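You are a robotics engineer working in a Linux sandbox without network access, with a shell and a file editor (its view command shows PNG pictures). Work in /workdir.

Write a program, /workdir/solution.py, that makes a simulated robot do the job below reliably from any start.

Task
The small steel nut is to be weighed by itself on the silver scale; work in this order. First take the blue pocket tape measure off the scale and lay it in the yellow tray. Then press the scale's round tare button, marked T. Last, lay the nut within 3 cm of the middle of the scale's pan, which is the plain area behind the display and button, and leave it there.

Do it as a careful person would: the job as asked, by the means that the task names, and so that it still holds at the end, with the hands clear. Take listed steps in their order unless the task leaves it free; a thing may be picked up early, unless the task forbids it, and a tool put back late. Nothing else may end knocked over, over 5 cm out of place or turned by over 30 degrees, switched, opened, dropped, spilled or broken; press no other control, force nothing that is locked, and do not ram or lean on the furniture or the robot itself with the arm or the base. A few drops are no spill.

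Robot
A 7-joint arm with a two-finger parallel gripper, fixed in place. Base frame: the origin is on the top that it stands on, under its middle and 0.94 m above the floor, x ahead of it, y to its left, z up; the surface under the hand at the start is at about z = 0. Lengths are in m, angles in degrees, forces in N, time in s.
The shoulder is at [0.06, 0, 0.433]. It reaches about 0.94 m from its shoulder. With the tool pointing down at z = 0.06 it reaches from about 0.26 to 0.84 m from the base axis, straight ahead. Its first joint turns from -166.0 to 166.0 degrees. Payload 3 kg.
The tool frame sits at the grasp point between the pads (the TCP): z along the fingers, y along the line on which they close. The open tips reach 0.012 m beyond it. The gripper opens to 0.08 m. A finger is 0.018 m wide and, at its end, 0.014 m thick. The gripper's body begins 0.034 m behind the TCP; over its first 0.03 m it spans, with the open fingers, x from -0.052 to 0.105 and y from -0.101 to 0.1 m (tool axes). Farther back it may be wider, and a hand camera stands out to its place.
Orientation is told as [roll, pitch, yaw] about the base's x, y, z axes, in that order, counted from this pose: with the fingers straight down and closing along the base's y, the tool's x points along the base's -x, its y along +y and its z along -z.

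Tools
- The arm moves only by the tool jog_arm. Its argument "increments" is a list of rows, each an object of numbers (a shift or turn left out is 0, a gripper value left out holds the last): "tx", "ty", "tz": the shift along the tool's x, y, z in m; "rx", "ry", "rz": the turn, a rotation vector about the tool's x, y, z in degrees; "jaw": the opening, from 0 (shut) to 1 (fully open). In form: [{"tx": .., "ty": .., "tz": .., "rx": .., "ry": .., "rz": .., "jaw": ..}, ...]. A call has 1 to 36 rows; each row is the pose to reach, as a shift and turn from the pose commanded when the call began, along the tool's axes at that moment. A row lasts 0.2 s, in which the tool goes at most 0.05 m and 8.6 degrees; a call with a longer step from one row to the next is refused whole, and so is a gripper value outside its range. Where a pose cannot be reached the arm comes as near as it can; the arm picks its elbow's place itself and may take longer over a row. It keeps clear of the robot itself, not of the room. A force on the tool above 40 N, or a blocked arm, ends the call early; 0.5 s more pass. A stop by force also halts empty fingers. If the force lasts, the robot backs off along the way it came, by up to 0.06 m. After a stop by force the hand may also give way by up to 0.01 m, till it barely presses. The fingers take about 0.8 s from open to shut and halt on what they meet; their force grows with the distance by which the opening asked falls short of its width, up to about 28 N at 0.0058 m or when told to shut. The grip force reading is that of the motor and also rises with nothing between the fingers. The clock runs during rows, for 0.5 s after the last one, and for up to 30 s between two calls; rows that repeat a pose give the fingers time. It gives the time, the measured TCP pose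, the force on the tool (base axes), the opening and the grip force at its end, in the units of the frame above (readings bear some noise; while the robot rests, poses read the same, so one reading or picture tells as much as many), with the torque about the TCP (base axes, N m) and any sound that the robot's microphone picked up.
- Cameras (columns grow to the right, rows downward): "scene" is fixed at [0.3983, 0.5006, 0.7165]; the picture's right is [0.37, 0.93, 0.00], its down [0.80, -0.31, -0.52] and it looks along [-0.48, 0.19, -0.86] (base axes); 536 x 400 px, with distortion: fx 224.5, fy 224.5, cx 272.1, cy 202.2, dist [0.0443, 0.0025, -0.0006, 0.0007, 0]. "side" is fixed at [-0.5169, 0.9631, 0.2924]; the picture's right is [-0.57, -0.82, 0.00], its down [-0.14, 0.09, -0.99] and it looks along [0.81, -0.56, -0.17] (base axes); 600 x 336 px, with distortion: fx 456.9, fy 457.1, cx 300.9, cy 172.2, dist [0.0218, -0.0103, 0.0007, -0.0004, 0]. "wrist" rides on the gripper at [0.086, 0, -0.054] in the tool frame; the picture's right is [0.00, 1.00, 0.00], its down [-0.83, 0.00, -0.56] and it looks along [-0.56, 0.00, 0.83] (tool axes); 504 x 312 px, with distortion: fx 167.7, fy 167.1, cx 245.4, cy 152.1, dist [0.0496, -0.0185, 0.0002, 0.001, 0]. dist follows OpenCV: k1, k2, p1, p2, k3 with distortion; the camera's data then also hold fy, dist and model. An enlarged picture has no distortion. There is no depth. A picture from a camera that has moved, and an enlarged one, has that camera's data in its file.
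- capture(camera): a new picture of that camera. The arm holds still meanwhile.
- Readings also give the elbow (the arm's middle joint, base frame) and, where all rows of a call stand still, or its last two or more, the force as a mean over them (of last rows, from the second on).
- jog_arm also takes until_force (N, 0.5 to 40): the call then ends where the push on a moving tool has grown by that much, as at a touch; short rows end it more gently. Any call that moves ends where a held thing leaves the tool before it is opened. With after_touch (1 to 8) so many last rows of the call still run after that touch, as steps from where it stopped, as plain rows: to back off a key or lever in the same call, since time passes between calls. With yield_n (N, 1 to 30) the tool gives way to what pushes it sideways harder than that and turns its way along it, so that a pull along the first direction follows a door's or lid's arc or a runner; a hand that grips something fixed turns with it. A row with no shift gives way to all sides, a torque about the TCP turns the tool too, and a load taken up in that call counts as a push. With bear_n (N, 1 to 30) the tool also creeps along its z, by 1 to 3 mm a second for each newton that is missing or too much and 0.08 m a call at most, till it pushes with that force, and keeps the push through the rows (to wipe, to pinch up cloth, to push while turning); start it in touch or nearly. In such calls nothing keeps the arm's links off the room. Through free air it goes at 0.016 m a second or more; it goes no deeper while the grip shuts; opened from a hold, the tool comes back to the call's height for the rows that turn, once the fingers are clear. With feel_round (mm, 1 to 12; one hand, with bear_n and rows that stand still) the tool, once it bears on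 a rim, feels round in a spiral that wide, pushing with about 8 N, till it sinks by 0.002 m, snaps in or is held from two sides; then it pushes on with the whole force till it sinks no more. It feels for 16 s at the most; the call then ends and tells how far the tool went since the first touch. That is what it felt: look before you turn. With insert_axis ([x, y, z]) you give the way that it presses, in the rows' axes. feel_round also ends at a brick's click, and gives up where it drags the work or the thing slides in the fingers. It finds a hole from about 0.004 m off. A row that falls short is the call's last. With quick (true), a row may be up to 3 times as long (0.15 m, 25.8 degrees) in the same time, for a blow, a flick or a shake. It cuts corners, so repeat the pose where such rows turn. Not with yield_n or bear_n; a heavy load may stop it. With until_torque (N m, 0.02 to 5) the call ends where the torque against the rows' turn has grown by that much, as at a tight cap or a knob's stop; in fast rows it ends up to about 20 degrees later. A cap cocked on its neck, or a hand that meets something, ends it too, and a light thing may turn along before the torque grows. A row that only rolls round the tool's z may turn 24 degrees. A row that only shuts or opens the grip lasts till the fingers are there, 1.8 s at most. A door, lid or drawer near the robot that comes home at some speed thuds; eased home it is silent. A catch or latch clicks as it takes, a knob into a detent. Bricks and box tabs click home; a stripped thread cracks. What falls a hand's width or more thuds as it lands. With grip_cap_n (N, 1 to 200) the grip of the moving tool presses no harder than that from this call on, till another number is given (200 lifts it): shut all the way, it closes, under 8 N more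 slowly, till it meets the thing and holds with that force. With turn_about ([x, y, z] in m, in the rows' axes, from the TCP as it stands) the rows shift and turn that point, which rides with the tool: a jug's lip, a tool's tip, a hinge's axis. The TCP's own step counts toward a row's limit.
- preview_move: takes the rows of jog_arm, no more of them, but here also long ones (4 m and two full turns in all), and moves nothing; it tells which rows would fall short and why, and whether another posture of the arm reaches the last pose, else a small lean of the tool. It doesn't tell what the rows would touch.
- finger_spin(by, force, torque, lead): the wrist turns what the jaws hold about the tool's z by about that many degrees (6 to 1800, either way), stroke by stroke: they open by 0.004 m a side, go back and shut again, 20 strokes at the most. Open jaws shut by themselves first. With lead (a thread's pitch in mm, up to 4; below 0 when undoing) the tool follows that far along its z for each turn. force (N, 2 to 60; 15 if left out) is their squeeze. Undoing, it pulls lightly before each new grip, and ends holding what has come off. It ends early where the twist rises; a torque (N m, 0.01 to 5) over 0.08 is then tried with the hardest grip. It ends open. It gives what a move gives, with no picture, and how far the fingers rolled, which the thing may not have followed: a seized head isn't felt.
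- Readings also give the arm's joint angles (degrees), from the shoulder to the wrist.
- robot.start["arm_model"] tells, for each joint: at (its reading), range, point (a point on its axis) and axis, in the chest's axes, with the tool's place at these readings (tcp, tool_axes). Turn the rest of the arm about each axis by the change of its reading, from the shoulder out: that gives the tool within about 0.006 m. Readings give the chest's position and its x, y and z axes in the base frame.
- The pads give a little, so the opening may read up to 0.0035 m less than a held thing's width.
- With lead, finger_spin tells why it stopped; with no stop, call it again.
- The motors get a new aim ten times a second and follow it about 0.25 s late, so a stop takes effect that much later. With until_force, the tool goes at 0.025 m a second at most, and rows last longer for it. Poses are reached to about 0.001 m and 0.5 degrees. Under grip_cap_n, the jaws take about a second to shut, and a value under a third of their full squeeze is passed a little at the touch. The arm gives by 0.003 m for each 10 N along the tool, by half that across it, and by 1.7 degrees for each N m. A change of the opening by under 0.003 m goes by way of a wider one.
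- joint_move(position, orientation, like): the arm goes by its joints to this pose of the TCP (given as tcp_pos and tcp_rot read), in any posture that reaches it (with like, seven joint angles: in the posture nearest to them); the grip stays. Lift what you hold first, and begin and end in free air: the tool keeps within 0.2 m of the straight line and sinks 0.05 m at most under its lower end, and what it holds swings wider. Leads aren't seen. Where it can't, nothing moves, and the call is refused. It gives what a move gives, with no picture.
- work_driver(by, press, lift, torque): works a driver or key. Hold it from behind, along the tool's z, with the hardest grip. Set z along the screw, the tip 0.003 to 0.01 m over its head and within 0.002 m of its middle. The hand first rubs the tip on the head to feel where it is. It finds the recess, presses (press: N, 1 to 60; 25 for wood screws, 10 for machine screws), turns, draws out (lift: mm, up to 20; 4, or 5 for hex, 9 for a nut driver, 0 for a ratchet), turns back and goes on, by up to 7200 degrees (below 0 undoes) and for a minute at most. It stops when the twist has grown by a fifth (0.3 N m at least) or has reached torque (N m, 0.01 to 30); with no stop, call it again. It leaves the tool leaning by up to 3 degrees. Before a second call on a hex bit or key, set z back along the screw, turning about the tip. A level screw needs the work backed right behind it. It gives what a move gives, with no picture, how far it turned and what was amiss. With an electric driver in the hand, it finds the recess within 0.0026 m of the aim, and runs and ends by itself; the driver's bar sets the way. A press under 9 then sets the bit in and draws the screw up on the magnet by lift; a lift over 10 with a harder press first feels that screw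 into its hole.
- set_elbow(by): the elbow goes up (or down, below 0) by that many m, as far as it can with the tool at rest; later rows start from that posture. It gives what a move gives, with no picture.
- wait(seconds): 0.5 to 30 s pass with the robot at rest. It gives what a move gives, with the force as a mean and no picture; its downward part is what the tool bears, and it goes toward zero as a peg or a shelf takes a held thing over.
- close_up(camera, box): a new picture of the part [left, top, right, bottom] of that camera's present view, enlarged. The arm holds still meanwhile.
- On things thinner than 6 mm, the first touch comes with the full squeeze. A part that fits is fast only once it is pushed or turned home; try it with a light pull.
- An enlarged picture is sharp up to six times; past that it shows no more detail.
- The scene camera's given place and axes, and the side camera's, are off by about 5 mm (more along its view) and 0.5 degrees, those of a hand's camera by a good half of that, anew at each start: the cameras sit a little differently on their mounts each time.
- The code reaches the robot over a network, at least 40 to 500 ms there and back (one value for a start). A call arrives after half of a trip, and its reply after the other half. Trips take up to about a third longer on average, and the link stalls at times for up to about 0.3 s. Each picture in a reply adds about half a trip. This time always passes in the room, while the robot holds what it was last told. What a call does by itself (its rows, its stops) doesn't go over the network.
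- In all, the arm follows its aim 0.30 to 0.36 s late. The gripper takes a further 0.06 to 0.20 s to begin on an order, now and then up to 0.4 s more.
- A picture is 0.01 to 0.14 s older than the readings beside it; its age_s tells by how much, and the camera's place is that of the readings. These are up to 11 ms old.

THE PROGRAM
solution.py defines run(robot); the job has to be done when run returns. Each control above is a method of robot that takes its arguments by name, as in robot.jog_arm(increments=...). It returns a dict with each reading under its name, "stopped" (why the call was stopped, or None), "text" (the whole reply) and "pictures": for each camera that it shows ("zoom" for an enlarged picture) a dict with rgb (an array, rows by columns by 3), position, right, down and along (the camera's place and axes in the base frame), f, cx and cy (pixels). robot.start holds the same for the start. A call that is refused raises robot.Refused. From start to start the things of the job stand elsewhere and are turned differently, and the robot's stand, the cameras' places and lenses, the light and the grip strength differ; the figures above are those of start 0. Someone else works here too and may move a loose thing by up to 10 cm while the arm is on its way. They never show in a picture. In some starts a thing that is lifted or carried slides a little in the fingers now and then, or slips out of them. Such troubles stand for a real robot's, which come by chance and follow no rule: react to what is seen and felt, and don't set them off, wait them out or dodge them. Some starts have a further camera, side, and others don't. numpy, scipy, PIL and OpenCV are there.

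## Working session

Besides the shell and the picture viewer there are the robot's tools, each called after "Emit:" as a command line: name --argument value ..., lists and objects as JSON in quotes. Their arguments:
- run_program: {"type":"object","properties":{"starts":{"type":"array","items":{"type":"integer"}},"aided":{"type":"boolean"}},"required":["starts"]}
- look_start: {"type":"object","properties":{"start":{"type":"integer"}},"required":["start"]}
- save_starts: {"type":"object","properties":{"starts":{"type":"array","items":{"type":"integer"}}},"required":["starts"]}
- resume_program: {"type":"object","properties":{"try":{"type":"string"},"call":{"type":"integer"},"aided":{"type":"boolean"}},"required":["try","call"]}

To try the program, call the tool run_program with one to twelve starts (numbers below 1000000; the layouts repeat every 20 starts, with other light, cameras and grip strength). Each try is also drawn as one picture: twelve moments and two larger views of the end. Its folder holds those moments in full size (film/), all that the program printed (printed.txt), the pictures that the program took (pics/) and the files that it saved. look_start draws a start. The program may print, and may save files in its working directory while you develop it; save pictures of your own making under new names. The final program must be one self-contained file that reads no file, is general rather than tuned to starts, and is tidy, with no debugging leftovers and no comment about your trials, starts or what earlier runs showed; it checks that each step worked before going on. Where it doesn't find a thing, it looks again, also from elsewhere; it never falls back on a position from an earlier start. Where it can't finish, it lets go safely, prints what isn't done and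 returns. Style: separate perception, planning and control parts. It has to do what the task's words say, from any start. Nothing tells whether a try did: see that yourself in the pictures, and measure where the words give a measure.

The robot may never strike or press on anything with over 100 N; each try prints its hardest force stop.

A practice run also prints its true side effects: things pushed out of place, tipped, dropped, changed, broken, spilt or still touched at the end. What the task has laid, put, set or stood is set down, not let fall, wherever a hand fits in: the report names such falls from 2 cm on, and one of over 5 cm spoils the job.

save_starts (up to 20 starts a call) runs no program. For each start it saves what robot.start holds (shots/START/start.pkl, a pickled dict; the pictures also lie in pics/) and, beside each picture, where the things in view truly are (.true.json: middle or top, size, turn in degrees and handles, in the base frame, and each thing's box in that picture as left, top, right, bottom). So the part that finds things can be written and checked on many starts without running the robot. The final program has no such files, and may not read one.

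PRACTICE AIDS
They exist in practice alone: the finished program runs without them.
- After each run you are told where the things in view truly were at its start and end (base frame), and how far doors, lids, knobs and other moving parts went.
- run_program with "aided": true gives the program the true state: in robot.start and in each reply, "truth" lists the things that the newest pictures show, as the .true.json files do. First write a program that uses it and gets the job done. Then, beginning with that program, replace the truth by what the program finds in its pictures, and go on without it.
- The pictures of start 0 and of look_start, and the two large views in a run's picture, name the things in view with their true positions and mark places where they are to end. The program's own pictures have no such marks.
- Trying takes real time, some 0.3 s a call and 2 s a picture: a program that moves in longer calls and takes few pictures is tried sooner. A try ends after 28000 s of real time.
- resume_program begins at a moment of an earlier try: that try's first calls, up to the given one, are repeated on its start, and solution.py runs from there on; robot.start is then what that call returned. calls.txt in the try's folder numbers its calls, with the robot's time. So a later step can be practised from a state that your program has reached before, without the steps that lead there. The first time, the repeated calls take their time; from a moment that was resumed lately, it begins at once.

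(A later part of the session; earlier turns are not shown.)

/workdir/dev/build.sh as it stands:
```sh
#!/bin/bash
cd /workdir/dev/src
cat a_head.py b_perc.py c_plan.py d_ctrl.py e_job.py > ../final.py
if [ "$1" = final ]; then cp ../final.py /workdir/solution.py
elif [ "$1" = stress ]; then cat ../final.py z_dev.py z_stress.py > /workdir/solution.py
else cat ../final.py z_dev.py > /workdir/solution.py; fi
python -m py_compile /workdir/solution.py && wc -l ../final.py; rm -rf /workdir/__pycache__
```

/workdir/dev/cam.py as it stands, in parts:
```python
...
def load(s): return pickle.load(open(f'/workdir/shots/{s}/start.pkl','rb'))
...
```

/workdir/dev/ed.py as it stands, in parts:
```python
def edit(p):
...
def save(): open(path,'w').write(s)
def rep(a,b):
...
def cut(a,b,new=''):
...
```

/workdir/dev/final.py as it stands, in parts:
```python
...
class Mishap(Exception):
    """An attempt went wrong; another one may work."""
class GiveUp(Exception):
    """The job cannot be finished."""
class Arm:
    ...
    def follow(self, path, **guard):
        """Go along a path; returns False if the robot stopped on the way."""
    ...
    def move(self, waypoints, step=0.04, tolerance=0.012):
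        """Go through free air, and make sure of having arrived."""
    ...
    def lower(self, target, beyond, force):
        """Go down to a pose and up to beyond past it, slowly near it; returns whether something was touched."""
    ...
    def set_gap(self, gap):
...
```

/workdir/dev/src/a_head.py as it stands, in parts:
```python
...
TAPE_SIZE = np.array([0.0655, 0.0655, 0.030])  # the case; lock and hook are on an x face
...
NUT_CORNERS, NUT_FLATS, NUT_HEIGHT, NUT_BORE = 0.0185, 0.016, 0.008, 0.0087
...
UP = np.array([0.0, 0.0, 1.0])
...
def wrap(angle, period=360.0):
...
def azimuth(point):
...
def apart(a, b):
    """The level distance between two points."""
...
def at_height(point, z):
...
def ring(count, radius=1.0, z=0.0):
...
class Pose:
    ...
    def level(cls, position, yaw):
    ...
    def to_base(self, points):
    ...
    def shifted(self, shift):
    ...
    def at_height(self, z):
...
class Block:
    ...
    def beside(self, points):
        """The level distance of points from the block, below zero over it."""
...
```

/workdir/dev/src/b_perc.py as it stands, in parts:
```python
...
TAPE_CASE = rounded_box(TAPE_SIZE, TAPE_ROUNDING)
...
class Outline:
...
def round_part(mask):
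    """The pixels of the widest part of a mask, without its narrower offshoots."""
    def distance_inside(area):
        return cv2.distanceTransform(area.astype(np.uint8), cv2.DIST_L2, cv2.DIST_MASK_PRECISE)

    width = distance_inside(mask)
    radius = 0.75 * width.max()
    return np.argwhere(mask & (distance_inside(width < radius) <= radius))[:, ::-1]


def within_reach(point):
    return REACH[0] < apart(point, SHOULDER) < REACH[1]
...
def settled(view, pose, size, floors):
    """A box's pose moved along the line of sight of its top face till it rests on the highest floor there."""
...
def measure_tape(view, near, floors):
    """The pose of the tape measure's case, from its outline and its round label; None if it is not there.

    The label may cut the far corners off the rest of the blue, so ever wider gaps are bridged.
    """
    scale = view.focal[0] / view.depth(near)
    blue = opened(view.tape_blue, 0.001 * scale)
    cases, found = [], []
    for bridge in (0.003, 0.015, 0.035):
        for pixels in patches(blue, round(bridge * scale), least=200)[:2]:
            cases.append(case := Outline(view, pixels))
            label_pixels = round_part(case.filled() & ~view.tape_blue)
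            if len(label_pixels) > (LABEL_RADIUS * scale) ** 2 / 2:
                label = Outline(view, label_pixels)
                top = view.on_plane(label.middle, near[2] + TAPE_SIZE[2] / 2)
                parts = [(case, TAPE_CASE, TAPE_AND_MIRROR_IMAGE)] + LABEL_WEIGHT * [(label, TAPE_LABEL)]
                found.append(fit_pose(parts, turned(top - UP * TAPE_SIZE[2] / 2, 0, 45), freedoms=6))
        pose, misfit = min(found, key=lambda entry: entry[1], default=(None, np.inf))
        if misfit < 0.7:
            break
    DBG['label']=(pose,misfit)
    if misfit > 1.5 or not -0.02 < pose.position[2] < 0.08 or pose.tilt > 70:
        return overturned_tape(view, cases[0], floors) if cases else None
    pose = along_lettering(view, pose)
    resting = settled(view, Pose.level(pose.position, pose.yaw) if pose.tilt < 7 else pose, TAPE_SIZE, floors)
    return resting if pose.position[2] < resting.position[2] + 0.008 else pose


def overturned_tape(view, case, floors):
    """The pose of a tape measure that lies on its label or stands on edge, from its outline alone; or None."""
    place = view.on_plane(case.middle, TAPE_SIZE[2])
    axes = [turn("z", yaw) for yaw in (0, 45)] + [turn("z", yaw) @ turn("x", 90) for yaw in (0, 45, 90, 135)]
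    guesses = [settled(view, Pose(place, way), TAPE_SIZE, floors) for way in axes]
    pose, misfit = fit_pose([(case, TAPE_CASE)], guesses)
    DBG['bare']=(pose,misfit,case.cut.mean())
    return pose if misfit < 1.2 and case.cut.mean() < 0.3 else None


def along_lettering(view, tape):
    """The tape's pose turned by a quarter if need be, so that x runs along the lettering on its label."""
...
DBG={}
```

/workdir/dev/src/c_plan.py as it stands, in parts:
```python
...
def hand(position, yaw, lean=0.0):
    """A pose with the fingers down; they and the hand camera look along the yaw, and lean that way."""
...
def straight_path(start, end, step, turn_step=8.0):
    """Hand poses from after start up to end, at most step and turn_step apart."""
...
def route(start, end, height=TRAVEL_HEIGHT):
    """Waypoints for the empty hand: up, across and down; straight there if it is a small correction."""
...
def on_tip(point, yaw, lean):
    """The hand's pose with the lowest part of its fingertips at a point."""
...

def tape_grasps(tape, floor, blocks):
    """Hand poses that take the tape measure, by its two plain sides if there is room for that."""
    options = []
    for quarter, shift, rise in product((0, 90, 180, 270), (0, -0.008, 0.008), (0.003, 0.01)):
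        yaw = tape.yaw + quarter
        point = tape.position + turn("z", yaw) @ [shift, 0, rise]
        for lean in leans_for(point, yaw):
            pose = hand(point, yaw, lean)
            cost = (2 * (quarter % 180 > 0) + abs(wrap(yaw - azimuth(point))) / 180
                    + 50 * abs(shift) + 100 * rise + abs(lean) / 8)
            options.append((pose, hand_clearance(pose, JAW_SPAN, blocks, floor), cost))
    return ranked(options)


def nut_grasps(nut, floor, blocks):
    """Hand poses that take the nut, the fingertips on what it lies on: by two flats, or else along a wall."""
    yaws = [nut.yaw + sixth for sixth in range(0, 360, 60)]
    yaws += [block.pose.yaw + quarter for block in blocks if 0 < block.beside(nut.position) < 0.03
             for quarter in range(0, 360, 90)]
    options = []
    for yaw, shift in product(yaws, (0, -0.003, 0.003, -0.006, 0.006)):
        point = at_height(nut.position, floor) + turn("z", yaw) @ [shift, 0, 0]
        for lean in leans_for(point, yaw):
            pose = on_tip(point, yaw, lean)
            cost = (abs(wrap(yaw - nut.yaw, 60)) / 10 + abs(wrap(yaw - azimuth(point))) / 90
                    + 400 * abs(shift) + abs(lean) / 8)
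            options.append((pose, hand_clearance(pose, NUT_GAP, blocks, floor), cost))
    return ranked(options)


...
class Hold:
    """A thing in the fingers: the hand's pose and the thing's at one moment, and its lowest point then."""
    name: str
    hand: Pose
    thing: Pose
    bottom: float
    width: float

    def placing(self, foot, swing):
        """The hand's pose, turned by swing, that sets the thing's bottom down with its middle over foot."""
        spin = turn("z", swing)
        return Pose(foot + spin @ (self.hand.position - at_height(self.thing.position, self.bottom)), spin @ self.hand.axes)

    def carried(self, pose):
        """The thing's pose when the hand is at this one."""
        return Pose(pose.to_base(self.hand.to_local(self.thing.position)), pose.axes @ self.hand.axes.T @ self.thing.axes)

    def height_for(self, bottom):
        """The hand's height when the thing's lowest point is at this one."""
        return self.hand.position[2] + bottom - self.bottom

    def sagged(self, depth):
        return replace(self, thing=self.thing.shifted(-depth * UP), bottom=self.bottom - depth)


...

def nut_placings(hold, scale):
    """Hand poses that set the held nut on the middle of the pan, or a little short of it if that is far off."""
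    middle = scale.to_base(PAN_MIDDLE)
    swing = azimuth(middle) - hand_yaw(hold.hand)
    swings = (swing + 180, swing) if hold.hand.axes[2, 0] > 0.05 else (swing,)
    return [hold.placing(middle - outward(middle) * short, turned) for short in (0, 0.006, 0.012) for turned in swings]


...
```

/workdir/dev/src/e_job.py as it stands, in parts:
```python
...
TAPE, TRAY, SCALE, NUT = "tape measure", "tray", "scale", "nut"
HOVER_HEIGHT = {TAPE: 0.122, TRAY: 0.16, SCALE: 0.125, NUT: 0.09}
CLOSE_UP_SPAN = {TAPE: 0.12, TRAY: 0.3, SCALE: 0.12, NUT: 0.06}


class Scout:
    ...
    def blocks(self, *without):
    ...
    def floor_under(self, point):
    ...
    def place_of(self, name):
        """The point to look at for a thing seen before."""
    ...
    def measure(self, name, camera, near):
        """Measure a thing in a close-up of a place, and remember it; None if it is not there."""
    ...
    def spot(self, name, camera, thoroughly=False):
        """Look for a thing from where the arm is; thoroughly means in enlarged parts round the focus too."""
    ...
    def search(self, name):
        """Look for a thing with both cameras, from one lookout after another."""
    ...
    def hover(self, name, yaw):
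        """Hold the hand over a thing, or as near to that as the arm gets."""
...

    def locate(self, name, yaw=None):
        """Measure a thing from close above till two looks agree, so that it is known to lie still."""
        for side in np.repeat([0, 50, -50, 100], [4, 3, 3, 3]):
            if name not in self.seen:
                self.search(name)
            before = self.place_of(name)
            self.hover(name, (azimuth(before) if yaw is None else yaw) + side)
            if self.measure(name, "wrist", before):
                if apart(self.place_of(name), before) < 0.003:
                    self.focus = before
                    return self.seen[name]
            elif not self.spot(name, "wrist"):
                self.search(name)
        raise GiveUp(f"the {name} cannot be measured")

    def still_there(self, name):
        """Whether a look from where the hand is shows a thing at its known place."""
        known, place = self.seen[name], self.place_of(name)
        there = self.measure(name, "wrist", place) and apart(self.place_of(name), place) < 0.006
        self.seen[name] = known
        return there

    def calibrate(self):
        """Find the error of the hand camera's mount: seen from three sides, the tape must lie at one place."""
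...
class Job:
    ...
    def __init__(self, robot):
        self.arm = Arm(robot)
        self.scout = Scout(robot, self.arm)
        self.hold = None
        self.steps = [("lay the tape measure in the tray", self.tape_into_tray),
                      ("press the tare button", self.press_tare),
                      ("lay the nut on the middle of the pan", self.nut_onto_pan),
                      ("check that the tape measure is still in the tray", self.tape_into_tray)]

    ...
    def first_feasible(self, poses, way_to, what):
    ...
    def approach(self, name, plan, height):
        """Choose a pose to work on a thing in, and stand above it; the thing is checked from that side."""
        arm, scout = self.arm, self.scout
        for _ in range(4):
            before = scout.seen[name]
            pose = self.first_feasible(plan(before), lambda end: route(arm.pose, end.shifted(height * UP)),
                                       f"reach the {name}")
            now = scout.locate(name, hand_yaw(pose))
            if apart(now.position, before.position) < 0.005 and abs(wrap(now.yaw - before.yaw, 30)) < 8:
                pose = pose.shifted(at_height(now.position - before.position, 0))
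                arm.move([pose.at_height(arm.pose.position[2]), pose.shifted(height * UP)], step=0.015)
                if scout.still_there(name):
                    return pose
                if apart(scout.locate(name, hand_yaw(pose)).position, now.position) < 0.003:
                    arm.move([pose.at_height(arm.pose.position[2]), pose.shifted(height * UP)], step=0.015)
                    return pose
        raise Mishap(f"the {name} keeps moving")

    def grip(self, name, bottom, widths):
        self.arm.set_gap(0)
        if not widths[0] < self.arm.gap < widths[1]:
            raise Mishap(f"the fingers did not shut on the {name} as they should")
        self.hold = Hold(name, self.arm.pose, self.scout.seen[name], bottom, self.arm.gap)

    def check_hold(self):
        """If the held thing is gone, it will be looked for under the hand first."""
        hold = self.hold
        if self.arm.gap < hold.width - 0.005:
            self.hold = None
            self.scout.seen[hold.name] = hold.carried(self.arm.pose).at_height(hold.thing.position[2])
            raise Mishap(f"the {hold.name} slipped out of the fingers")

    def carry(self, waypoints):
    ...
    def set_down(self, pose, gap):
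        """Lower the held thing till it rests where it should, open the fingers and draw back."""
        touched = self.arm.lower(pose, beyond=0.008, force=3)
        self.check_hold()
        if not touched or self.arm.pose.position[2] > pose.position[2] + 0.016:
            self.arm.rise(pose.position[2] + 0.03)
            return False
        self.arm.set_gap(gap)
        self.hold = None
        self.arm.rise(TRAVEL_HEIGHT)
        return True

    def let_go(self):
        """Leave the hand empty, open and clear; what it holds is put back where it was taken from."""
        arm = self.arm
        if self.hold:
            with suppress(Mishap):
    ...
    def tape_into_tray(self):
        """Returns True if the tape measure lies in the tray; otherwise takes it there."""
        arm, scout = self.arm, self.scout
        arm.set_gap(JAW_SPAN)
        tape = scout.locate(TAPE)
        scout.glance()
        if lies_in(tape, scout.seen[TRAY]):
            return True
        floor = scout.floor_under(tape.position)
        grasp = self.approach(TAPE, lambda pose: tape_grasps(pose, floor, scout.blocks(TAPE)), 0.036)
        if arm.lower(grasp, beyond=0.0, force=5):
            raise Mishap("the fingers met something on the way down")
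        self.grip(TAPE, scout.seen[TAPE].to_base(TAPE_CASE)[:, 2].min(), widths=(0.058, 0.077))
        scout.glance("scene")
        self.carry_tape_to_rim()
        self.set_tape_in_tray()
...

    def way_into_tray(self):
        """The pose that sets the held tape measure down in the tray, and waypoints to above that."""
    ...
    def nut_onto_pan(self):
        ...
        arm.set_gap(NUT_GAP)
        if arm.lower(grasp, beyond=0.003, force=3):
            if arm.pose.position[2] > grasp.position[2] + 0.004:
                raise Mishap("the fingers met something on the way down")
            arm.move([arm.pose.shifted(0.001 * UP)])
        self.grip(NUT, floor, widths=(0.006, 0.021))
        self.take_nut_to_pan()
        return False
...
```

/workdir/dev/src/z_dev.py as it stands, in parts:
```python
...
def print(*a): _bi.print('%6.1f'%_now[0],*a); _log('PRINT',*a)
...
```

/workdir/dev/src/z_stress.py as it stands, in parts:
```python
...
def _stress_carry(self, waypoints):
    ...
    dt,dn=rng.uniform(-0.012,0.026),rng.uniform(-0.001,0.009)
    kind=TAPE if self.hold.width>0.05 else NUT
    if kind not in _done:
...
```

```bash
cd /workdir; cat dev/ed.py; cat dev/t17.py; cat dev/t13.py; cat dev/pt.py; cat dev/t18.py; grep -H "slipped" runs/01[0-9]*/printed.txt | cut -c1-160 | head -30
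```

```text
def edit(p):
    global s,path
    path='/workdir/dev/src/'+p; s=open(path).read()
def save(): open(path,'w').write(s)
def rep(a,b):
    global s
    assert s.count(a)==1,(a,s.count(a)); s=s.replace(a,b)
def cut(a,b,new=''):
    global s
    i=s.index(a); j=s.index(b,i); t=s[i:j]; s=s[:i]+new+s[j:]; return t
from pt import *
exec(open('/workdir/dev/src/c_plan.py').read())
for run in sys.argv[1:]:
  for r in sorted(glob.glob('/workdir/runs/%s*'%run)):
    rec={x[0]:x for x in pickle.load(open(r+'/rec.pkl','rb'))}
    L=open(r+'/log.txt').read().split('\n'); seen=set()
    for i,l in enumerate(L):
        if 'measure_tape' in l and 'close_up' in L[i-1]:
            n=int(L[i-1].split()[1]); _,_,k,pic,T=rec[n]; t=T['pocket tape measure']; c=np.array(t['centre'])
            old='None' in l.split('truetilt')[0]
            v=View(pic); inview=v.shows(c[None]).all()
            if not old and t['tilt']==0 and inview: continue
            key=(k['camera'],tuple(np.array(k['box'])//6),tuple(v.origin.round(2)))
            if key in seen: continue
            seen.add(key)
            ty,pn=T['yellow to test tray'],T['parts scale pan']; p=Pose.level(pn['top'],pn['yaw'])
            floors=[tray_floor(Pose.level(at_height(ty['top'],0),ty['yaw'])),scale_block(Pose(p.to_base(-PAN_MIDDLE),p.axes))]
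            DBG.clear(); t0=time.time()
            m=measure_tape(v,v.on_plane([0,0],0.033),floors)
            if not DBG.get('bare') and not m: continue
            lb=DBG['label']; b=DBG.get('bare')
            print(r[-12:],n,k['camera'][0],'%.1f'%(v.focal[0]/v.depth(c)/1000),'IN ' if inview else 'out','tilt',t['tilt'],'| label %.1f'%lb[1],'t%.0f'%lb[0].tilt if lb[0] else '','| bare %.1f t%.0f cut%.1f'%(b[1],b[0].tilt,b[2]) if b else '','=>',
              ('%s yaw%.0f t%.0f'%((Pose.level(c,t['yaw']).to_local(m.position)*1000).round(0),wrap(m.yaw-t['yaw'],90),m.tilt)) if m else None)
from pt import *
import collections
from multiprocessing import Pool
def job(a):
    s,n,k,pic,T=a
    if 'box' in k and 'pocket tape measure' in T:
        v=View(pic); t=T['pocket tape measure']; c=np.array(t['centre'])
        if np.abs(v.to_pixels(c)-v.size/2).max()<40 and v.tape_blue.mean()>0.004:
            t0=time.time()
            p=measure_tape(v,c,[Block(Pose.level(c,0),np.array([.1,.1]),c[2]-0.016)])
            key=k['camera']+('far' if v.depth(c)>0.3 else 'low' if v.depth(c)<0.13 else '')
            return s,n,key,p,c,t['yaw'],time.time()-t0
E=collections.defaultdict(list)
with Pool(4) as P: R=[r for r in P.map(job,[a for pat in sys.argv[1:] for a in recs(pat)],8) if r]
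for s,n,key,p,c,yaw,dt in R:
    if p is None or (p.tilt>0.01 and 'far' not in key) or abs(wrap(p.yaw-yaw,180))>6: print(s,n,key,p and (p.position-c,round(p.tilt,1),round(wrap(p.yaw-yaw,180),1)))
    if p: E[key].append([*(np.abs(p.position-c)*1000),abs(wrap(p.yaw-yaw,180)),dt])
for k,e in E.items(): print(k,len(e),np.percentile(e,[50,90,100],axis=0).round(1).tolist())
import sys,pickle,glob,os,json,time,numpy as np
exec(open('/workdir/dev/src/a_head.py').read()+open('/workdir/dev/src/b_perc.py').read())
np.set_printoptions(precision=4,suppress=True,linewidth=170)
from cam import load,truth
from sheet import sheet
STARTS=sorted(int(s) for s in os.listdir('/workdir/shots'))
def logs(pat='01[34]_*'):
    for r in sorted(glob.glob('/workdir/runs/'+pat)):
        yield r.split('start')[-1],{l[0]:l[1:] for l in pickle.load(open(r+'/log.pkl','rb'))}
def recs(pat):
    for r in sorted(glob.glob('/workdir/runs/'+pat+'_*')):
        if os.path.exists(r+'/rec.pkl'):
            for n,name,k,pic,T in pickle.load(open(r+'/rec.pkl','rb')):
                yield r.split('/')[-1].replace('start',''),n,k,pic,T
from pt import *
ims=[];lab=[]
for a in sys.argv[1:]:
  run,s,ns=a.split(':'); rec={x[0]:x for x in pickle.load(open('/workdir/runs/%s_start%s/rec.pkl'%(run,s),'rb'))}
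  for n in map(int,ns.split(',')):
    v=View(rec[n][3]); near=v.on_plane([0,0],0.033); scale=v.focal[0]/v.depth(near)
    blue=opened(v.tape_blue,0.001*scale); im=np.array(rec[n][3]['rgb']).copy()
    im[blue]=im[blue]//2+np.uint8([0,100,0])
    case=Outline(v,patches(blue,round(0.035*scale),least=200)[0])
    lp=round_part(case.filled()&~v.tape_blue)
    cv2.polylines(im,[case.hull],True,(255,0,0),1); cv2.polylines(im,[Outline(v,lp).hull],True,(255,255,0),1)
    ims.append(im); lab.append('%s:%d'%(s,n))
sheet(ims,'/workdir/dev/v/show.png',4,378,234,lab)
runs/018_start1/printed.txt:  57.7 Trying again to lay the tape measure in the tray: it slipped out of the fingers.
runs/018_start1/printed.txt: 166.3 Trying again to lay the nut on the middle of the pan: it slipped out of the fingers.
runs/018_start14/printed.txt:  47.4 Trying again to lay the tape measure in the tray: it slipped out of the fingers.
runs/018_start14/printed.txt:  82.6 Trying again to lay the tape measure in the tray: it slipped out of the fingers.
runs/018_start5/printed.txt:  43.2 Trying again to lay the tape measure in the tray: it slipped out of the fingers.
runs/019_start161/printed.txt: 114.1 Trying again to lay the nut on the middle of the pan: it slipped out of the fingers.
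```

```bash
cd /workdir/dev; cat > e30.py <<'EOF'
exec(open('ed.py').read())
edit('b_perc.py')
rep('''    width = distance_inside(mask)
    radius = 0.75 * width.max()
    return np.argwhere(mask & (distance_inside(width < radius) <= radius))[:, ::-1]
''','''    width = distance_inside(mask)
    radius = 0.75 * width.max()
    _, cores = cv2.connectedComponents((width >= radius).astype(np.uint8))
    off_core = cores != cores.flat[width.argmax()]
    return np.argwhere(mask & (distance_inside(off_core) <= radius))[:, ::-1]
''')
cut("    if misfit > 1.5 or not -0.02 < pose.position[2]","def overturned_tape",'''    if misfit < 1.5 and pose.tilt < 70:
        pose = along_lettering(view, pose)
        resting = settled(view, Pose.level(pose.position, pose.yaw) if pose.tilt < 7 else pose, TAPE_SIZE, floors)
        aloft = pose.position[2] - resting.position[2]
        if abs(aloft) < 0.035:
            return resting if aloft < 0.008 else pose
    return overturned_tape(view, cases[0], floors) if cases else None


''')
save()
EOF
python e30.py; python t17.py 020 021 2>&1 | cut -c1-150 | head -120
```

```text
020_start169 44 w 2.3 out tilt 0 | label 3.3 t70 | bare 8.5 t90 cut0.0 => None
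020_start170 46 w 3.7 out tilt 0 | label 1.4 t61 | bare 9.8 t90 cut0.0 => None
020_start171 46 w 4.2 out tilt 0 | label 1.0 t62 | bare 8.5 t90 cut0.0 => None
020_start172 50 w 3.7 out tilt 0 | label 1.9 t23 | bare 8.8 t90 cut0.0 => None
020_start173 53 w 3.7 out tilt 0 | label inf  | bare 7.4 t0 cut0.0 => None
020_start174 25 w 2.3 IN  tilt 0 | label 4.1 t2 | bare 9.7 t90 cut0.0 => None
020_start174 57 w 4.3 out tilt 0 | label inf  | bare 16.6 t0 cut0.0 => None
020_start176 53 w 3.5 out tilt 0 | label 2.3 t66 | bare 9.4 t90 cut0.0 => None
021_start177 43 w 2.3 IN  tilt 90 | label inf  | bare 0.7 t90 cut0.2 => [-2.  1. -6.] yaw34 t90
021_start177 45 w 2.7 IN  tilt 90 | label inf  | bare 1.0 t90 cut0.0 => [-2.  0. -6.] yaw31 t90
021_start177 48 w 2.4 out tilt 90 | label 6.1 t82 | bare 8.4 t90 cut0.0 => None
021_start177 49 w 2.4 IN  tilt 90 | label inf  | bare 2.8 t90 cut0.0 => None
021_start177 53 w 3.8 out tilt 90 | label 7.0 t22 | bare 9.5 t90 cut0.0 => None
021_start177 57 w 2.6 IN  tilt 90 | label 8.4 t31 | bare 0.8 t90 cut0.0 => [-3.  4. -6.] yaw34 t90
021_start177 58 w 2.6 out tilt 90 | label 2.8 t26 | bare 8.7 t90 cut0.0 => None
021_start177 62 w 2.5 out tilt 90 | label 8.9 t19 | bare 9.7 t90 cut0.0 => None
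021_start177 63 w 2.5 IN  tilt 90 | label inf  | bare 2.1 t90 cut0.0 => None
021_start177 67 w 2.6 out tilt 90 | label 1.9 t20 | bare 9.1 t90 cut0.0 => None
021_start177 68 w 2.5 IN  tilt 90 | label inf  | bare 1.0 t90 cut0.0 => [ 2.  1. -6.] yaw31 t90
021_start179 46 w 2.4 IN  tilt 90 | label inf  | bare 0.6 t90 cut0.2 => [ 1.  1. -6.] yaw3 t90
021_start179 48 w 2.7 IN  tilt 90 | label 8.7 t21 | bare 0.7 t90 cut0.0 => [ 1.  1. -6.] yaw3 t90
021_start179 49 w 3.7 out tilt 90 | label 8.9 t20 | bare 13.3 t0 cut0.0 => None
021_start179 52 w 2.3 IN  tilt 90 | label inf  | bare 1.7 t90 cut0.0 => None
021_start179 53 w 2.4 out tilt 90 | label 0.7 t21 | bare 4.5 t90 cut0.0 => None
021_start179 55 s 2.7 IN  tilt 90 | label inf  | bare 0.8 t90 cut0.0 => [ 8. -5. -6.] yaw5 t90
021_start179 56 s 2.7 out tilt 90 | label inf  | bare 8.6 t90 cut0.0 => None
021_start179 66 w 2.5 IN  tilt 90 | label 7.1 t34 | bare 0.9 t90 cut0.0 => [-0.  3. -6.] yaw5 t90
021_start179 72 w 2.5 out tilt 90 | label inf  | bare 10.6 t0 cut0.0 => None
021_start179 73 w 2.4 IN  tilt 90 | label inf  | bare 2.9 t90 cut0.0 => None
021_start179 79 w 2.5 out tilt 90 | label 0.8 t20 | bare 4.4 t0 cut0.0 => None
021_start179 80 w 2.5 IN  tilt 90 | label inf  | bare 1.0 t90 cut0.0 => [ 1.  1. -6.] yaw3 t90
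021_start180 45 w 2.5 IN  tilt 23 | label 0.3 t21  => [-0. -0. -3.] yaw-2 t21
021_start180 47 w 2.9 IN  tilt 23 | label 0.2 t22  => [-1. -0. -3.] yaw-0 t22
021_start180 49 w 2.8 IN  tilt 23 | label 0.2 t22  => [-1. -0. -3.] yaw-0 t22
021_start180 53 w 2.8 IN  tilt 23 | label 0.2 t21  => [-1. -2. -3.] yaw1 t21
021_start180 55 w 2.8 IN  tilt 23 | label 0.2 t21  => [-1. -2. -3.] yaw0 t21
021_start180 57 w 2.9 IN  tilt 23 | label inf  | bare 5.2 t0 cut0.0 => None
021_start180 59 w 2.8 IN  tilt 23 | label 0.2 t22  => [-1. -2. -3.] yaw0 t22
021_start182 52 w 2.5 IN  tilt 33 | label 7.4 t23 | bare 3.9 t90 cut0.0 => None
021_start182 54 w 2.7 IN  tilt 33 | label 7.6 t36 | bare 3.9 t90 cut0.0 => None
021_start182 57 w 2.1 out tilt 33 | label 3.0 t23 | bare 9.1 t90 cut0.0 => None
021_start182 58 w 2.1 IN  tilt 33 | label inf  | bare 4.3 t0 cut0.0 => None
021_start182 60 s 2.7 IN  tilt 33 | label 0.2 t32  => [ 1. -3. -4.] yaw0 t32
021_start182 62 w 2.9 IN  tilt 33 | label 0.5 t31  => [-3. -4. -3.] yaw-6 t31
021_start182 64 w 2.9 IN  tilt 33 | label 0.4 t30  => [-3. -5. -3.] yaw-7 t30
021_start182 68 w 2.9 IN  tilt 33 | label 0.4 t31  => [-5. -3. -4.] yaw4 t31
021_start182 70 w 2.8 IN  tilt 33 | label 0.4 t31  => [-5. -3. -4.] yaw2 t31
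021_start182 73 w 2.8 IN  tilt 33 | label 0.4 t32  => [-5. -4. -4.] yaw-0 t32
021_start182 75 w 2.7 IN  tilt 33 | label 0.5 t31  => [-5. -4. -4.] yaw-0 t31
021_start182 78 w 2.1 out tilt 33 | label 2.9 t23 | bare 9.2 t90 cut0.0 => None
021_start182 79 w 2.1 IN  tilt 33 | label inf  | bare 4.1 t0 cut0.0 => None
021_start182 83 w 2.9 IN  tilt 33 | label 0.5 t31  => [-5. -4. -4.] yaw-0 t31
021_start182 85 w 2.7 IN  tilt 33 | label 0.5 t32  => [-5. -4. -4.] yaw-0 t32
021_start182 88 w 2.1 out tilt 33 | label 3.0 t23 | bare 9.2 t90 cut0.0 => None
021_start182 89 w 2.1 IN  tilt 33 | label inf  | bare 4.1 t0 cut0.0 => None
021_start182 93 w 2.9 IN  tilt 33 | label 0.4 t31  => [-5. -4. -4.] yaw-2 t31
021_start182 95 w 2.7 IN  tilt 33 | label 0.4 t32  => [-5. -4. -4.] yaw-1 t32
021_start182 98 w 2.1 out tilt 33 | label 3.0 t23 | bare 9.1 t90 cut0.0 => None
021_start182 99 w 2.1 IN  tilt 33 | label inf  | bare 4.1 t0 cut0.0 => None
021_start182 105 w 2.7 IN  tilt 33 | label 0.5 t31  => [-5. -3. -4.] yaw0 t31
021_start182 109 w 2.1 IN  tilt 33 | label inf  | bare 4.1 t0 cut0.0 => None
021_start182 113 w 2.9 IN  tilt 33 | label 0.6 t31  => [-2. -4. -4.] yaw-4 t31
021_start182 115 w 2.8 IN  tilt 33 | label 1.6 t34 | bare 2.5 t90 cut0.0 => None
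021_start182 117 w 2.7 IN  tilt 33 | label 1.5 t35 | bare 2.5 t90 cut0.0 => None
021_start182 120 w 2.1 out tilt 33 | label 2.9 t23 | bare 9.2 t90 cut0.0 => None
021_start182 121 w 2.1 IN  tilt 33 | label inf  | bare 4.1 t0 cut0.0 => None
021_start182 125 w 2.9 IN  tilt 33 | label 0.6 t31  => [-2. -5. -4.] yaw-3 t31
021_start182 127 w 2.7 IN  tilt 33 | label 0.6 t32  => [-6. -1. -3.] yaw4 t32
021_start182 129 w 2.8 IN  tilt 33 | label 0.6 t31  => [-6. -1. -3.] yaw5 t31
021_start182 131 w 2.9 IN  tilt 33 | label 10.0 t14 | bare 7.4 t90 cut0.0 => None
021_start182 133 w 2.8 IN  tilt 33 | label 0.4 t31  => [-5. -4. -4.] yaw-1 t31
021_start182 135 w 2.7 IN  tilt 33 | label 0.4 t32  => [-5. -4. -4.] yaw-1 t32
021_start182 143 w 2.9 IN  tilt 33 | label 0.5 t31  => [-5. -4. -4.] yaw-3 t31
021_start182 148 w 2.1 out tilt 33 | label 3.0 t24 | bare 9.2 t90 cut0.0 => None
021_start182 149 w 2.1 IN  tilt 33 | label inf  | bare 4.1 t0 cut0.0 => None
021_start182 153 w 2.9 IN  tilt 33 | label 0.5 t31  => [-5. -4. -4.] yaw0 t31
021_start182 155 w 2.7 IN  tilt 33 | label 0.4 t31  => [-5. -4. -4.] yaw0 t31
021_start182 165 w 2.7 IN  tilt 33 | label 0.5 t32  => [-5. -4. -4.] yaw0 t32
021_start182 169 w 2.1 IN  tilt 33 | label inf  | bare 4.1 t0 cut0.0 => None
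021_start182 173 w 2.9 IN  tilt 33 | label 0.7 t32  => [-2. -5. -4.] yaw-3 t32
021_start182 175 w 2.8 IN  tilt 33 | label 1.6 t34 | bare 2.5 t90 cut0.0 => None
021_start182 178 w 4.0 out tilt 33 | label inf  | bare 4.5 t0 cut0.0 => None
021_start182 181 w 2.1 out tilt 33 | label 3.0 t23 | bare 9.2 t90 cut0.0 => None
021_start182 182 w 2.1 IN  tilt 33 | label inf  | bare 4.1 t0 cut0.0 => None
021_start182 186 w 2.9 IN  tilt 33 | label 0.6 t32  => [-2. -5. -4.] yaw-3 t32
021_start182 188 w 2.7 IN  tilt 33 | label 0.6 t32  => [-6. -1. -3.] yaw4 t32
021_start182 190 w 2.8 IN  tilt 33 | label 0.6 t31  => [-6. -1. -3.] yaw5 t31
021_start183 44 w 2.5 IN  tilt 25 | label 1.0 t23  => [-1. -4. -3.] yaw-3 t23
021_start183 46 w 2.8 IN  tilt 25 | label 0.5 t23  => [-1. -3. -3.] yaw-1 t23
021_start183 50 w 2.7 IN  tilt 25 | label 0.2 t23  => [-2. -4. -3.] yaw-0 t23
021_start183 52 w 2.7 IN  tilt 25 | label 2.9 t26 | bare 4.7 t90 cut0.0 => None
021_start183 54 w 2.7 IN  tilt 25 | label 0.2 t23  => [-3. -4. -3.] yaw-0 t23
```

```bash
cd /workdir; python - <<'EOF'
import json,glob
f=glob.glob('shots/0/pics/*scene*.true.json')[0]
for t in json.load(open(f)):
    print({k:v for k,v in t.items() if k!='box'})
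EOF
grep -h "jaw': 0.0}" runs/02[01]*/log.txt | awk '{for(i=1;i<=NF;i++) if($i=="gap") print $(i+1)}' | sort | uniq -c | awk '$2>0.03'; sed -n 1,200p runs/021_start182/printed.txt
```

```text
      1 0.0645
      5 0.0647
      4 0.0648
      6 0.0649
      3 0.065
      1 0.0651
      1 0.0652
      1 0.0653
      1 0.0702
  66.2 Trying again to lay the tape measure in the tray: the tape measure slipped out of the fingers.
 379.1 Trying again to lay the nut on the middle of the pan: the nut slipped out of the fingers.
 432.1 Done: the tape measure is in the tray, the scale is tared, and the nut lies on its pan.
 438.9 calls 299 pics 157 previews 16 real 549 cpu 67Traceback (most recent call last):
  File "<stdin>", line 4, in <module>
AttributeError: 'str' object has no attribute 'items'
```

```bash
cd /workdir; python - <<'EOF'
import json,glob
f=glob.glob('shots/0/pics/*scene*.true.json')[0]
d=json.load(open(f)); print(json.dumps(d)[:2500])
EOF
grep -n "jaw': 0.0}" -B6 -A3 runs/021_start182/log.txt | cut -c1-220 | head -60
```

```text
{"time_s": 0.0, "things": [{"name": "pocket tape measure", "centre": [0.335, 0.679, 0.034], "size": [0.077, 0.066, 0.031], "yaw": -135.0, "tilt": 0, "foot_top_z": [0.018, 0.049], "box": [308, 273, 337, 305]}, {"name": "yellow to test tray", "top": [0.044, 0.46, 0.002], "size": [0.148, 0.148], "yaw": -53.0}, {"name": "parts scale tare button", "centre": [0.225, 0.715, 0.019], "handles": [[0.225, 0.715, 0.021]], "moves": "slides", "axis": [0.0, 0.0, -1.0], "now": -0.0, "shut_open": [0.0, 0.002], "box": [312, 249, 317, 255]}, {"name": "nut", "centre": [0.163, 0.658, 0.004], "size": [0.019, 0.016, 0.008], "yaw": -135.0, "tilt": 0, "foot_top_z": [0.0, 0.008], "box": [287, 239, 293, 245]}, {"name": "parts scale pan", "top": [0.338, 0.68, 0.018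], "size": [0.146, 0.14], "yaw": -135.0}, {"name": "yellow tray", "centre": [0.044, 0.46, 0.018], "size": [0.16, 0.16, 0.035], "yaw": -53.0, "tilt": 0, "foot_top_z": [0.0, 0.035], "box": [188, 201, 254, 263]}]}
53-  41.9 33 close_up {'camera': 'wrist', 'box': [148, 86, 341, 205]}
54-  41.9       measure_tape [0.3858 0.6563 0.033 ] yaw 45.7 tilt 0.0 err [-2.2 -1.  -1. ] 0.7 truetilt 0
55-  44.6 34 jog_arm 7 {}  [0.3846, 0.6565, 0.0723] [0.0, -0.4, 45.4] F [0.08, -0.02, -0.1] gap 0.0803   
56-  44.6 35 close_up {'camera': 'wrist', 'box': [115, 100, 370, 258]}
57-  44.6       measure_tape [0.3858 0.6564 0.033 ] yaw 47.2 tilt 0.0 err [-2.3 -1.1 -1. ] 2.2 truetilt 0
58-  50.2 36 jog_arm 21 {'until_force': 5}  [0.3867, 0.6562, 0.0362] [-0.1, 0.1, 45.4] F [0.14, 0.09, -0.32] gap 0.0803   
59:  52.3 37 jog_arm 1 {} {'jaw': 0.0} [0.3867, 0.6562, 0.0362] [-0.1, 0.1, 45.4] F [-0.24, -0.04, 0.09] gap 0.065   
60-  52.3 38 capture {'camera': 'scene'}
61-  52.3       measure_scale None
62-  52.3       measure_tray [0.1506 0.5587 0.    ] yaw 40.2 tilt 0.0 err [ 4.8  3.  -2. ] 0.2 truetilt None
--
68-  57.2       measure_sag 0.0016842627435783505
69-  57.2 43 preview_move every row is in reach
70-  57.2 STRESS tape measure 0.011002882422006206
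71-  60.4 44 jog_arm 8 {}  [0.2406, 0.593, 0.0637] [-0.1, 0.1, 45.4] F [-0.25, -0.28, -1.03] gap 0.065   
72-  62.4 45 jog_arm 1 {} {'jaw': 0.9625} [0.2407, 0.593, 0.0636] [-0.2, 0.1, 45.4] F [0.17, 0.0, -0.24] gap 0.0769   
73-  64.3 46 jog_arm 5 {}  [0.2407, 0.5918, 0.1098] [-0.2, 0.1, 45.4] F [-0.07, -0.09, 0.5] gap 0.0769   
74:  66.2 47 jog_arm 1 {} {'jaw': 0.0} [0.2407, 0.5918, 0.1097] [-0.2, 0.1, 45.4] F [0.03, -0.02, -0.1] gap 0.0   
75-  66.2 PRINT Trying again to lay the tape measure in the tray: the tape measure slipped out of the fingers.
76-  67.8 48 jog_arm 3 {}  [0.2404, 0.5914, 0.1256] [-0.1, 0.1, 45.4] F [-0.44, 0.22, -0.14] gap 0.0   
77-  69.7 49 jog_arm 1 {} {'jaw': 1.0} [0.2404, 0.5914, 0.1255] [-0.1, 0.1, 45.4] F [-0.07, 0.02, 0.0] gap 0.0795   
--
352- 274.7       measure_tape [0.2591 0.6068 0.0251] yaw 43.7 tilt 32.1 err [-5.1  2.  -8.9] 3.7 truetilt 33
353- 277.0 189 jog_arm 3 {}  [0.2589, 0.6073, 0.1211] [0.0, 0.1, -8.1] F [-0.32, -0.1, 0.08] gap 0.0795   
354- 277.0 190 close_up {'camera': 'wrist', 'box': [151, 84, 337, 199]}
355- 277.0       measure_tape [0.26   0.6067 0.0239] yaw 45.0 tilt 31.5 err [ -5.7   2.6 -10.1] 5.0 truetilt 33
356- 281.4 191 jog_arm 13 {}  [0.2595, 0.6072, 0.064] [-0.2, 0.1, 42.1] F [0.13, 0.34, -0.08] gap 0.0795   
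357- 286.5 192 jog_arm 21 {'until_force': 5}  [0.2602, 0.6062, 0.0267] [-0.2, 0.1, 42.1] F [0.19, -0.18, -0.17] gap 0.0795   
358: 288.8 193 jog_arm 1 {} {'jaw': 0.0} [0.2601, 0.6063, 0.0266] [-0.2, 0.1, 42.1] F [-0.04, 0.11, 0.02] gap 0.0653   
359- 288.8 194 capture {'camera': 'scene'}
360- 288.8       measure_scale [0.4365 0.6439 0.018 ] yaw -136.0 tilt 0.0 err [ 6.1 -4.5  0. ] -1.0 truetilt None
361- 288.8       measure_tray [0.1475 0.5575 0.    ] yaw 40.1 tilt 0.0 err [ 6.2  2.  -2. ] 0.1 truetilt None
--
405- 327.6 224 jog_arm 3 {}  [0.3443, 0.6934, 0.1253] [0.0, 0.3, 67.1] F [-0.38, -0.09, 0.07] gap 0.08   
406- 327.6 225 close_up {'camera': 'wrist', 'box': [156, 82, 334, 192]}
407- 327.6       measure_scale [0.4435 0.6458 0.018 ] yaw -133.6 tilt 0.0 err [-0.2 -1.  -0. ] 1.4 truetilt None
408- 330.8 226 jog_arm 9 {}  [0.3278, 0.678, 0.0627] [0.0, -0.2, 66.6] F [0.06, 0.32, -0.09] gap 0.08   
409- 330.8 227 close_up {'camera': 'wrist', 'box': [119, 124, 347, 265]}
410- 330.8       measure_scale [0.4445 0.6517 0.018 ] yaw -130.5 tilt 0.0 err [-5.1 -4.4  0. ] 4.5 truetilt None
411: 333.3 228 jog_arm 1 {} {'jaw': 0.0} [0.3278, 0.678, 0.0628] [0.0, -0.2, 66.6] F [-0.04, -0.01, 0.07] gap 0.0002   
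412- 336.0 229 jog_arm 9 {}  [0.3299, 0.6783, 0.036] [0.0, -0.2, 67.1] F [-0.13, 0.01, -0.01] gap 0.0002   
413- 338.9 230 jog_arm 10 {'bear_n': 4}  [0.3299, 0.6786, 0.0308] [0.0, -0.2, 67.0] F [-0.59, -1.47, 2.98] gap 0.0002   ['heard: click']
414- 338.9 time_s: 338.9 | tcp_pos: [0.3299, 0.6786, 0.0308] | tcp_rot: [0.0, -0.2, 67.0] | contact_force: [-1.4, -2.9, 4.6] | mean force: [-0.59, -1.47, 2.98] | torque: [-0.03, 0.01, -0.02] | finger_gap: 0.0002 | grippe
--
437- 358.9 247 close_up {'camera': 'wrist', 'box': [196, 117, 294, 177]}
438- 358.9       measure_nut [0.2782 0.6336 0.004 ] yaw 48.8 tilt 0.0 err [ 1.5 -2.5  0. ] 0.8 truetilt 0
439- 361.6 248 jog_arm 7 {}  [0.2788, 0.6356, 0.0401] [-0.2, 0.0, 48.5] F [-0.29, 0.53, -0.46] gap 0.0802   
440- 363.2 249 jog_arm 1 {} {'jaw': 0.42500000000000004} [0.2788, 0.6356, 0.0402] [-0.2, 0.0, 48.5] F [0.05, -0.22, -0.06] gap 0.034   
441- 367.4 250 jog_arm 20 {'until_force': 3}  [0.2777, 0.6339, 0.0124] [-0.2, 0.0, 48.5] F [0.3, -0.8, 1.5] gap 0.034 stopped in row 17: the force on the tool changed by as much as was asked; the commanded pose now lies 
442- 368.9 251 jog_arm 3 {}  [0.2785, 0.6334, 0.0134] [-0.2, 0.0, 48.5] F [-0.13, -0.08, -0.11] gap 0.0343   
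443: 370.4 252 jog_arm 1 {} {'jaw': 0.0} [0.2785, 0.6334, 0.0134] [-0.2, 0.0, 48.5] F [-0.08, 0.42, -0.15] gap 0.0157   
444- 370.4 253 preview_move every row is in reach
445- 370.4 STRESS nut -0.0007387419210688686
446- 373.6 254 jog_arm 10 {}  [0.3329, 0.6383, 0.0423] [-0.2, 0.0, 52.2] F [-0.13, -0.08, -0.13] gap 0.0157   
447- 375.6 255 jog_arm 1 {} {'jaw': 0.34625} [0.3328, 0.6384, 0.0423] [-0.2, 0.0, 52.2] F [0.07, 0.18, 0.08] gap 0.0277   
448- 377.8 256 jog_arm 6 {}  [0.3337, 0.638, 0.1098] [-0.1, 0.0, 52.2] F [0.1, -0.23, 0.24] gap 0.0277   
449: 379.1 257 jog_arm 1 {} {'jaw': 0.0} [0.3337, 0.638, 0.1097] [-0.1, 0.0, 52.2] F [0.34, 0.03, 0.07] gap 0.0   
450- 379.1 PRINT Trying again to lay the nut on the middle of the pan: the nut slipped out of the fingers.
451- 380.6 258 jog_arm 3 {}  [0.3339, 0.6376, 0.1248] [-0.2, 0.0, 52.2] F [0.0, -0.06, 0.06] gap 0.0   
452- 382.5 259 jog_arm 1 {} {'jaw': 1.0} [0.3339, 0.6376, 0.1247] [-0.2, 0.0, 52.2] F [0.02, 0.16, 0.16] gap 0.0803   
```

```bash
cd /workdir/dev; cat > e31.py <<'EOF'
exec(open('ed.py').read())
edit('b_perc.py')
rep("    DBG['bare']=(pose,misfit,case.cut.mean())\n","")
rep("\nDBG={}\n","")
assert 'DBG' not in s
save()

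edit('c_plan.py')
rep('''            cost = (2 * (quarter % 180 > 0) + abs(wrap(yaw - azimuth(point))) / 180
                    + 50 * abs(shift) + 100 * rise + abs(lean) / 8)
''','''            cost = (3 * (quarter % 180 > 0) + abs(wrap(yaw - azimuth(point))) / 180
                    + 50 * abs(shift) + 100 * rise + abs(lean) / 8)
''')
rep('''def nut_grasps(''','''def tipping_push(tape, blocks):
    """Where the shut fingers begin and end the push that lays down a tape measure standing on edge."""
    way = max((tape.axes[:, 2], -tape.axes[:, 2]),
              key=lambda side: min(block.beside(tape.position + 0.05 * side) for block in blocks))
    return [on_tip(tape.position + 0.022 * UP + far * way, azimuth(tape.position), 0) for far in (-0.045, 0.02)]


def nut_grasps(''')
rep('''def tape_grasps(''','''def untried_first(poses, tried):
    """The poses, with those last that are like ones tried in vain."""
    def alike(a, b):
        return apart(a.position, b.position) < 0.015 and abs(wrap(a.yaw - b.yaw, 180)) < 20

    return sorted(poses, key=lambda pose: sum(alike(pose, other) for other in tried))


def tape_grasps(''')
rep('''    width: float
''','''    least_gap: float
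''')
rep('''def nut_placings(''','''def drawn_clear(hold, blocks):
    """The hand's pose with the held nut drawn out from under the edge of any block beside it."""
    def merit(shift):
        rooms = [block.beside(hold.thing.position + shift) for block in blocks if block.top > hold.bottom + 0.005]
        return min([NUT_CORNERS, *rooms]) - 0.1 * np.linalg.norm(shift)

    return hold.hand.shifted(max([np.zeros(3), *ring(16, 0.006), *ring(16, 0.012)], key=merit) + 0.001 * UP)


def nut_placings(''')
save()

edit('e_job.py')
cut("    def locate(self","    def still_there",'''    def locate(self, name, yaw=None):
        """Measure a thing from close above till two looks agree, so that it is known to lie still.

        Where it does not show from one side, the others are tried, and then it is searched for.
        """
        sides = []
        for _ in range(14):
            if name not in self.seen:
                self.search(name)
            sides = sides or [0, 60, -60, 120]
            before = self.place_of(name)
            self.hover(name, (azimuth(before) if yaw is None else yaw) + sides[0])
            if self.measure(name, "wrist", before):
                if apart(self.place_of(name), before) < 0.003:
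                    self.focus = before
                    return self.seen[name]
            elif not self.spot(name, "wrist"):
                del sides[0]
                if not sides:
                    self.search(name)
        raise GiveUp(f"the {name} cannot be measured")

''')
rep('''        self.hold = None
        self.steps = [''','''        self.hold = None
        self.tried = []  # the poses worked in since the last grip that held
        self.steps = [''')
rep('''            pose = self.first_feasible(plan(before), lambda end: route(arm.pose, end.shifted(height * UP)),
                                       f"reach the {name}")
''','''            pose = self.first_feasible(untried_first(plan(before), self.tried),
                                       lambda end: route(arm.pose, end.shifted(height * UP)), f"reach the {name}")
''')
cut("    def grip(self","    def check_hold",'''    def grip(self, name, grasp, bottom):
        """Go down to a grasp and shut the fingers; at the nut they feel for what it lies on first."""
        arm, (least, most) = self.arm, GRIPPED_WIDTH[name]
        self.tried.append(grasp)
        if arm.lower(grasp, beyond=0.003 if name == NUT else 0.0, force=3 if name == NUT else 5):
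            if arm.pose.position[2] > grasp.position[2] + 0.004:
                raise Mishap("the fingers met something on the way down")
            arm.move([arm.pose.shifted(0.001 * UP)])
        arm.set_gap(0)
        if not least < arm.gap < most:
            raise Mishap(f"the fingers did not shut on the {name} as they should")
        self.hold, self.tried = Hold(name, arm.pose, self.scout.seen[name], bottom, least), []

''')
rep("if self.arm.gap < hold.width - 0.005:","if self.arm.gap < GRIPPED_WIDTH[hold.name][0]:")
rep("self.scout.seen[name], bottom, least), []","self.scout.seen[name], bottom), []")
rep('''        if arm.lower(grasp, beyond=0.0, force=5):
            raise Mishap("the fingers met something on the way down")
        self.grip(TAPE, scout.seen[TAPE].to_base(TAPE_CASE)[:, 2].min(), widths=(0.058, 0.077))
''','''        self.grip(TAPE, grasp, bottom=scout.seen[TAPE].to_base(TAPE_CASE)[:, 2].min())
''')
rep('''        if arm.lower(grasp, beyond=0.003, force=3):
            if arm.pose.position[2] > grasp.position[2] + 0.004:
                raise Mishap("the fingers met something on the way down")
            arm.move([arm.pose.shifted(0.001 * UP)])
        self.grip(NUT, floor, widths=(0.006, 0.021))
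''','''        self.grip(NUT, grasp, bottom=floor)
        if apart((clear := drawn_clear(self.hold, scout.blocks())).position, arm.pose.position) > 0.001:
            self.carry([clear])
''')
rep('''CLOSE_UP_SPAN = {TAPE: 0.12, TRAY: 0.3, SCALE: 0.12, NUT: 0.06}
''','''CLOSE_UP_SPAN = {TAPE: 0.12, TRAY: 0.3, SCALE: 0.12, NUT: 0.06}
GRIPPED_WIDTH = {TAPE: (0.058, 0.079), NUT: (0.006, 0.021)}
''')
rep('''        self.arm.set_gap(gap)
        self.hold = None
''','''        self.arm.set_gap(max(gap, self.arm.gap + 0.01))
        self.hold = None
''')
rep('''            return True
        floor = scout.floor_under(tape.position)
''','''            return True
        if tape.tilt > 70:
            self.lay_down(tape)
            return False
        floor = scout.floor_under(tape.position)
''')
rep('''    def way_into_tray(self):''','''    def lay_down(self, tape):
        """Push over a tape measure that has come to stand on edge."""
        arm = self.arm
        start, end = tipping_push(tape, self.scout.blocks(TAPE))
        arm.set_gap(0)
        arm.move(route(arm.pose, start), step=0.02)
        arm.follow(straight_path(start, end, 0.004), until_force=5)
        self.scout.seen[TAPE] = Pose.level(at_height(end.position, TAPE_SIZE[2] / 2), tape.yaw)
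        self.let_go()

    def way_into_tray(self):''')
save()
edit('c_plan.py')
rep("    least_gap: float\n","")
save()
edit('z_stress.py')
rep("kind=TAPE if self.hold.width>0.05 else NUT","kind=self.hold.name")
save()
EOF
python e31.py && ./build.sh stress; python t13.py 017 018 019 2>&1 | tail -20 | cut -c1-200
```

```text
018_1 56 wrist (array([ 0.003 , -0.0013,  0.0079]), np.float64(15.7), np.float64(1.1))
018_1 60 wrist (array([ 0.0018, -0.0007,  0.0073]), np.float64(15.4), np.float64(-0.5))
018_1 62 wristlow (array([-0.0023, -0.0049,  0.0085]), np.float64(17.0), np.float64(-0.3))
scenefar 34 [[7.7, 5.7, 1.0, 1.0, 0.5], [31.2, 16.0, 1.0, 2.2, 1.2], [31.3, 16.0, 8.1, 2.7, 1.8]]
wristfar 52 [[4.1, 2.9, 1.0, 0.3, 0.4], [8.3, 5.9, 1.0, 1.1, 0.7], [10.3, 7.2, 9.4, 4.1, 2.0]]
wrist 228 [[4.5, 2.6, 1.0, 0.6, 0.4], [7.8, 5.0, 1.0, 2.9, 0.7], [9.9, 7.4, 7.9, 4.4, 1.4]]
wristlow 32 [[4.8, 2.8, 1.0, 1.1, 0.4], [9.9, 5.2, 1.0, 1.8, 1.1], [10.6, 6.6, 8.5, 2.4, 1.3]]Traceback (most recent call last):
  File "/workdir/dev/e31.py", line 5, in <module>
    assert 'DBG' not in s
           ^^^^^^^^^^^^^^
AssertionError
```

```bash
cd /workdir/dev; grep -n DBG src/b_perc.py; sed -i "s|^rep(\"\\\\nDBG={}\\\\n\",\"\")|rep(\"\\\\nDBG={}\\\\n\",\"\"); rep(\"    DBG['label']=(pose,misfit)\\\\n\",\"\")|" e31.py; sed -n 1,6p e31.py; python e31.py && ./build.sh stress; tail -5 src/b_perc.py
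```

```text
245:    DBG['label']=(pose,misfit)
261:    DBG['bare']=(pose,misfit,case.cut.mean())
386:DBG={}
exec(open('ed.py').read())
edit('b_perc.py')
rep("    DBG['bare']=(pose,misfit,case.cut.mean())\n","")
rep("\nDBG={}\n",""); rep("    DBG['label']=(pose,misfit)\n","")
assert 'DBG' not in s
save()
1300 ../final.py

def lies_in(tape, tray):
    """Whether the tape measure is wholly within the tray's walls and down on its floor."""
    inside = np.abs(tray.to_local(tape.to_base(TAPE_CASE))[:, :2]).max() < TRAY_INSIDE / 2 + 0.005
    return inside and tape.tilt < 10 and tape.position[2] < TRAY_FLOOR + TAPE_SIZE[2] / 2 + 0.008
```

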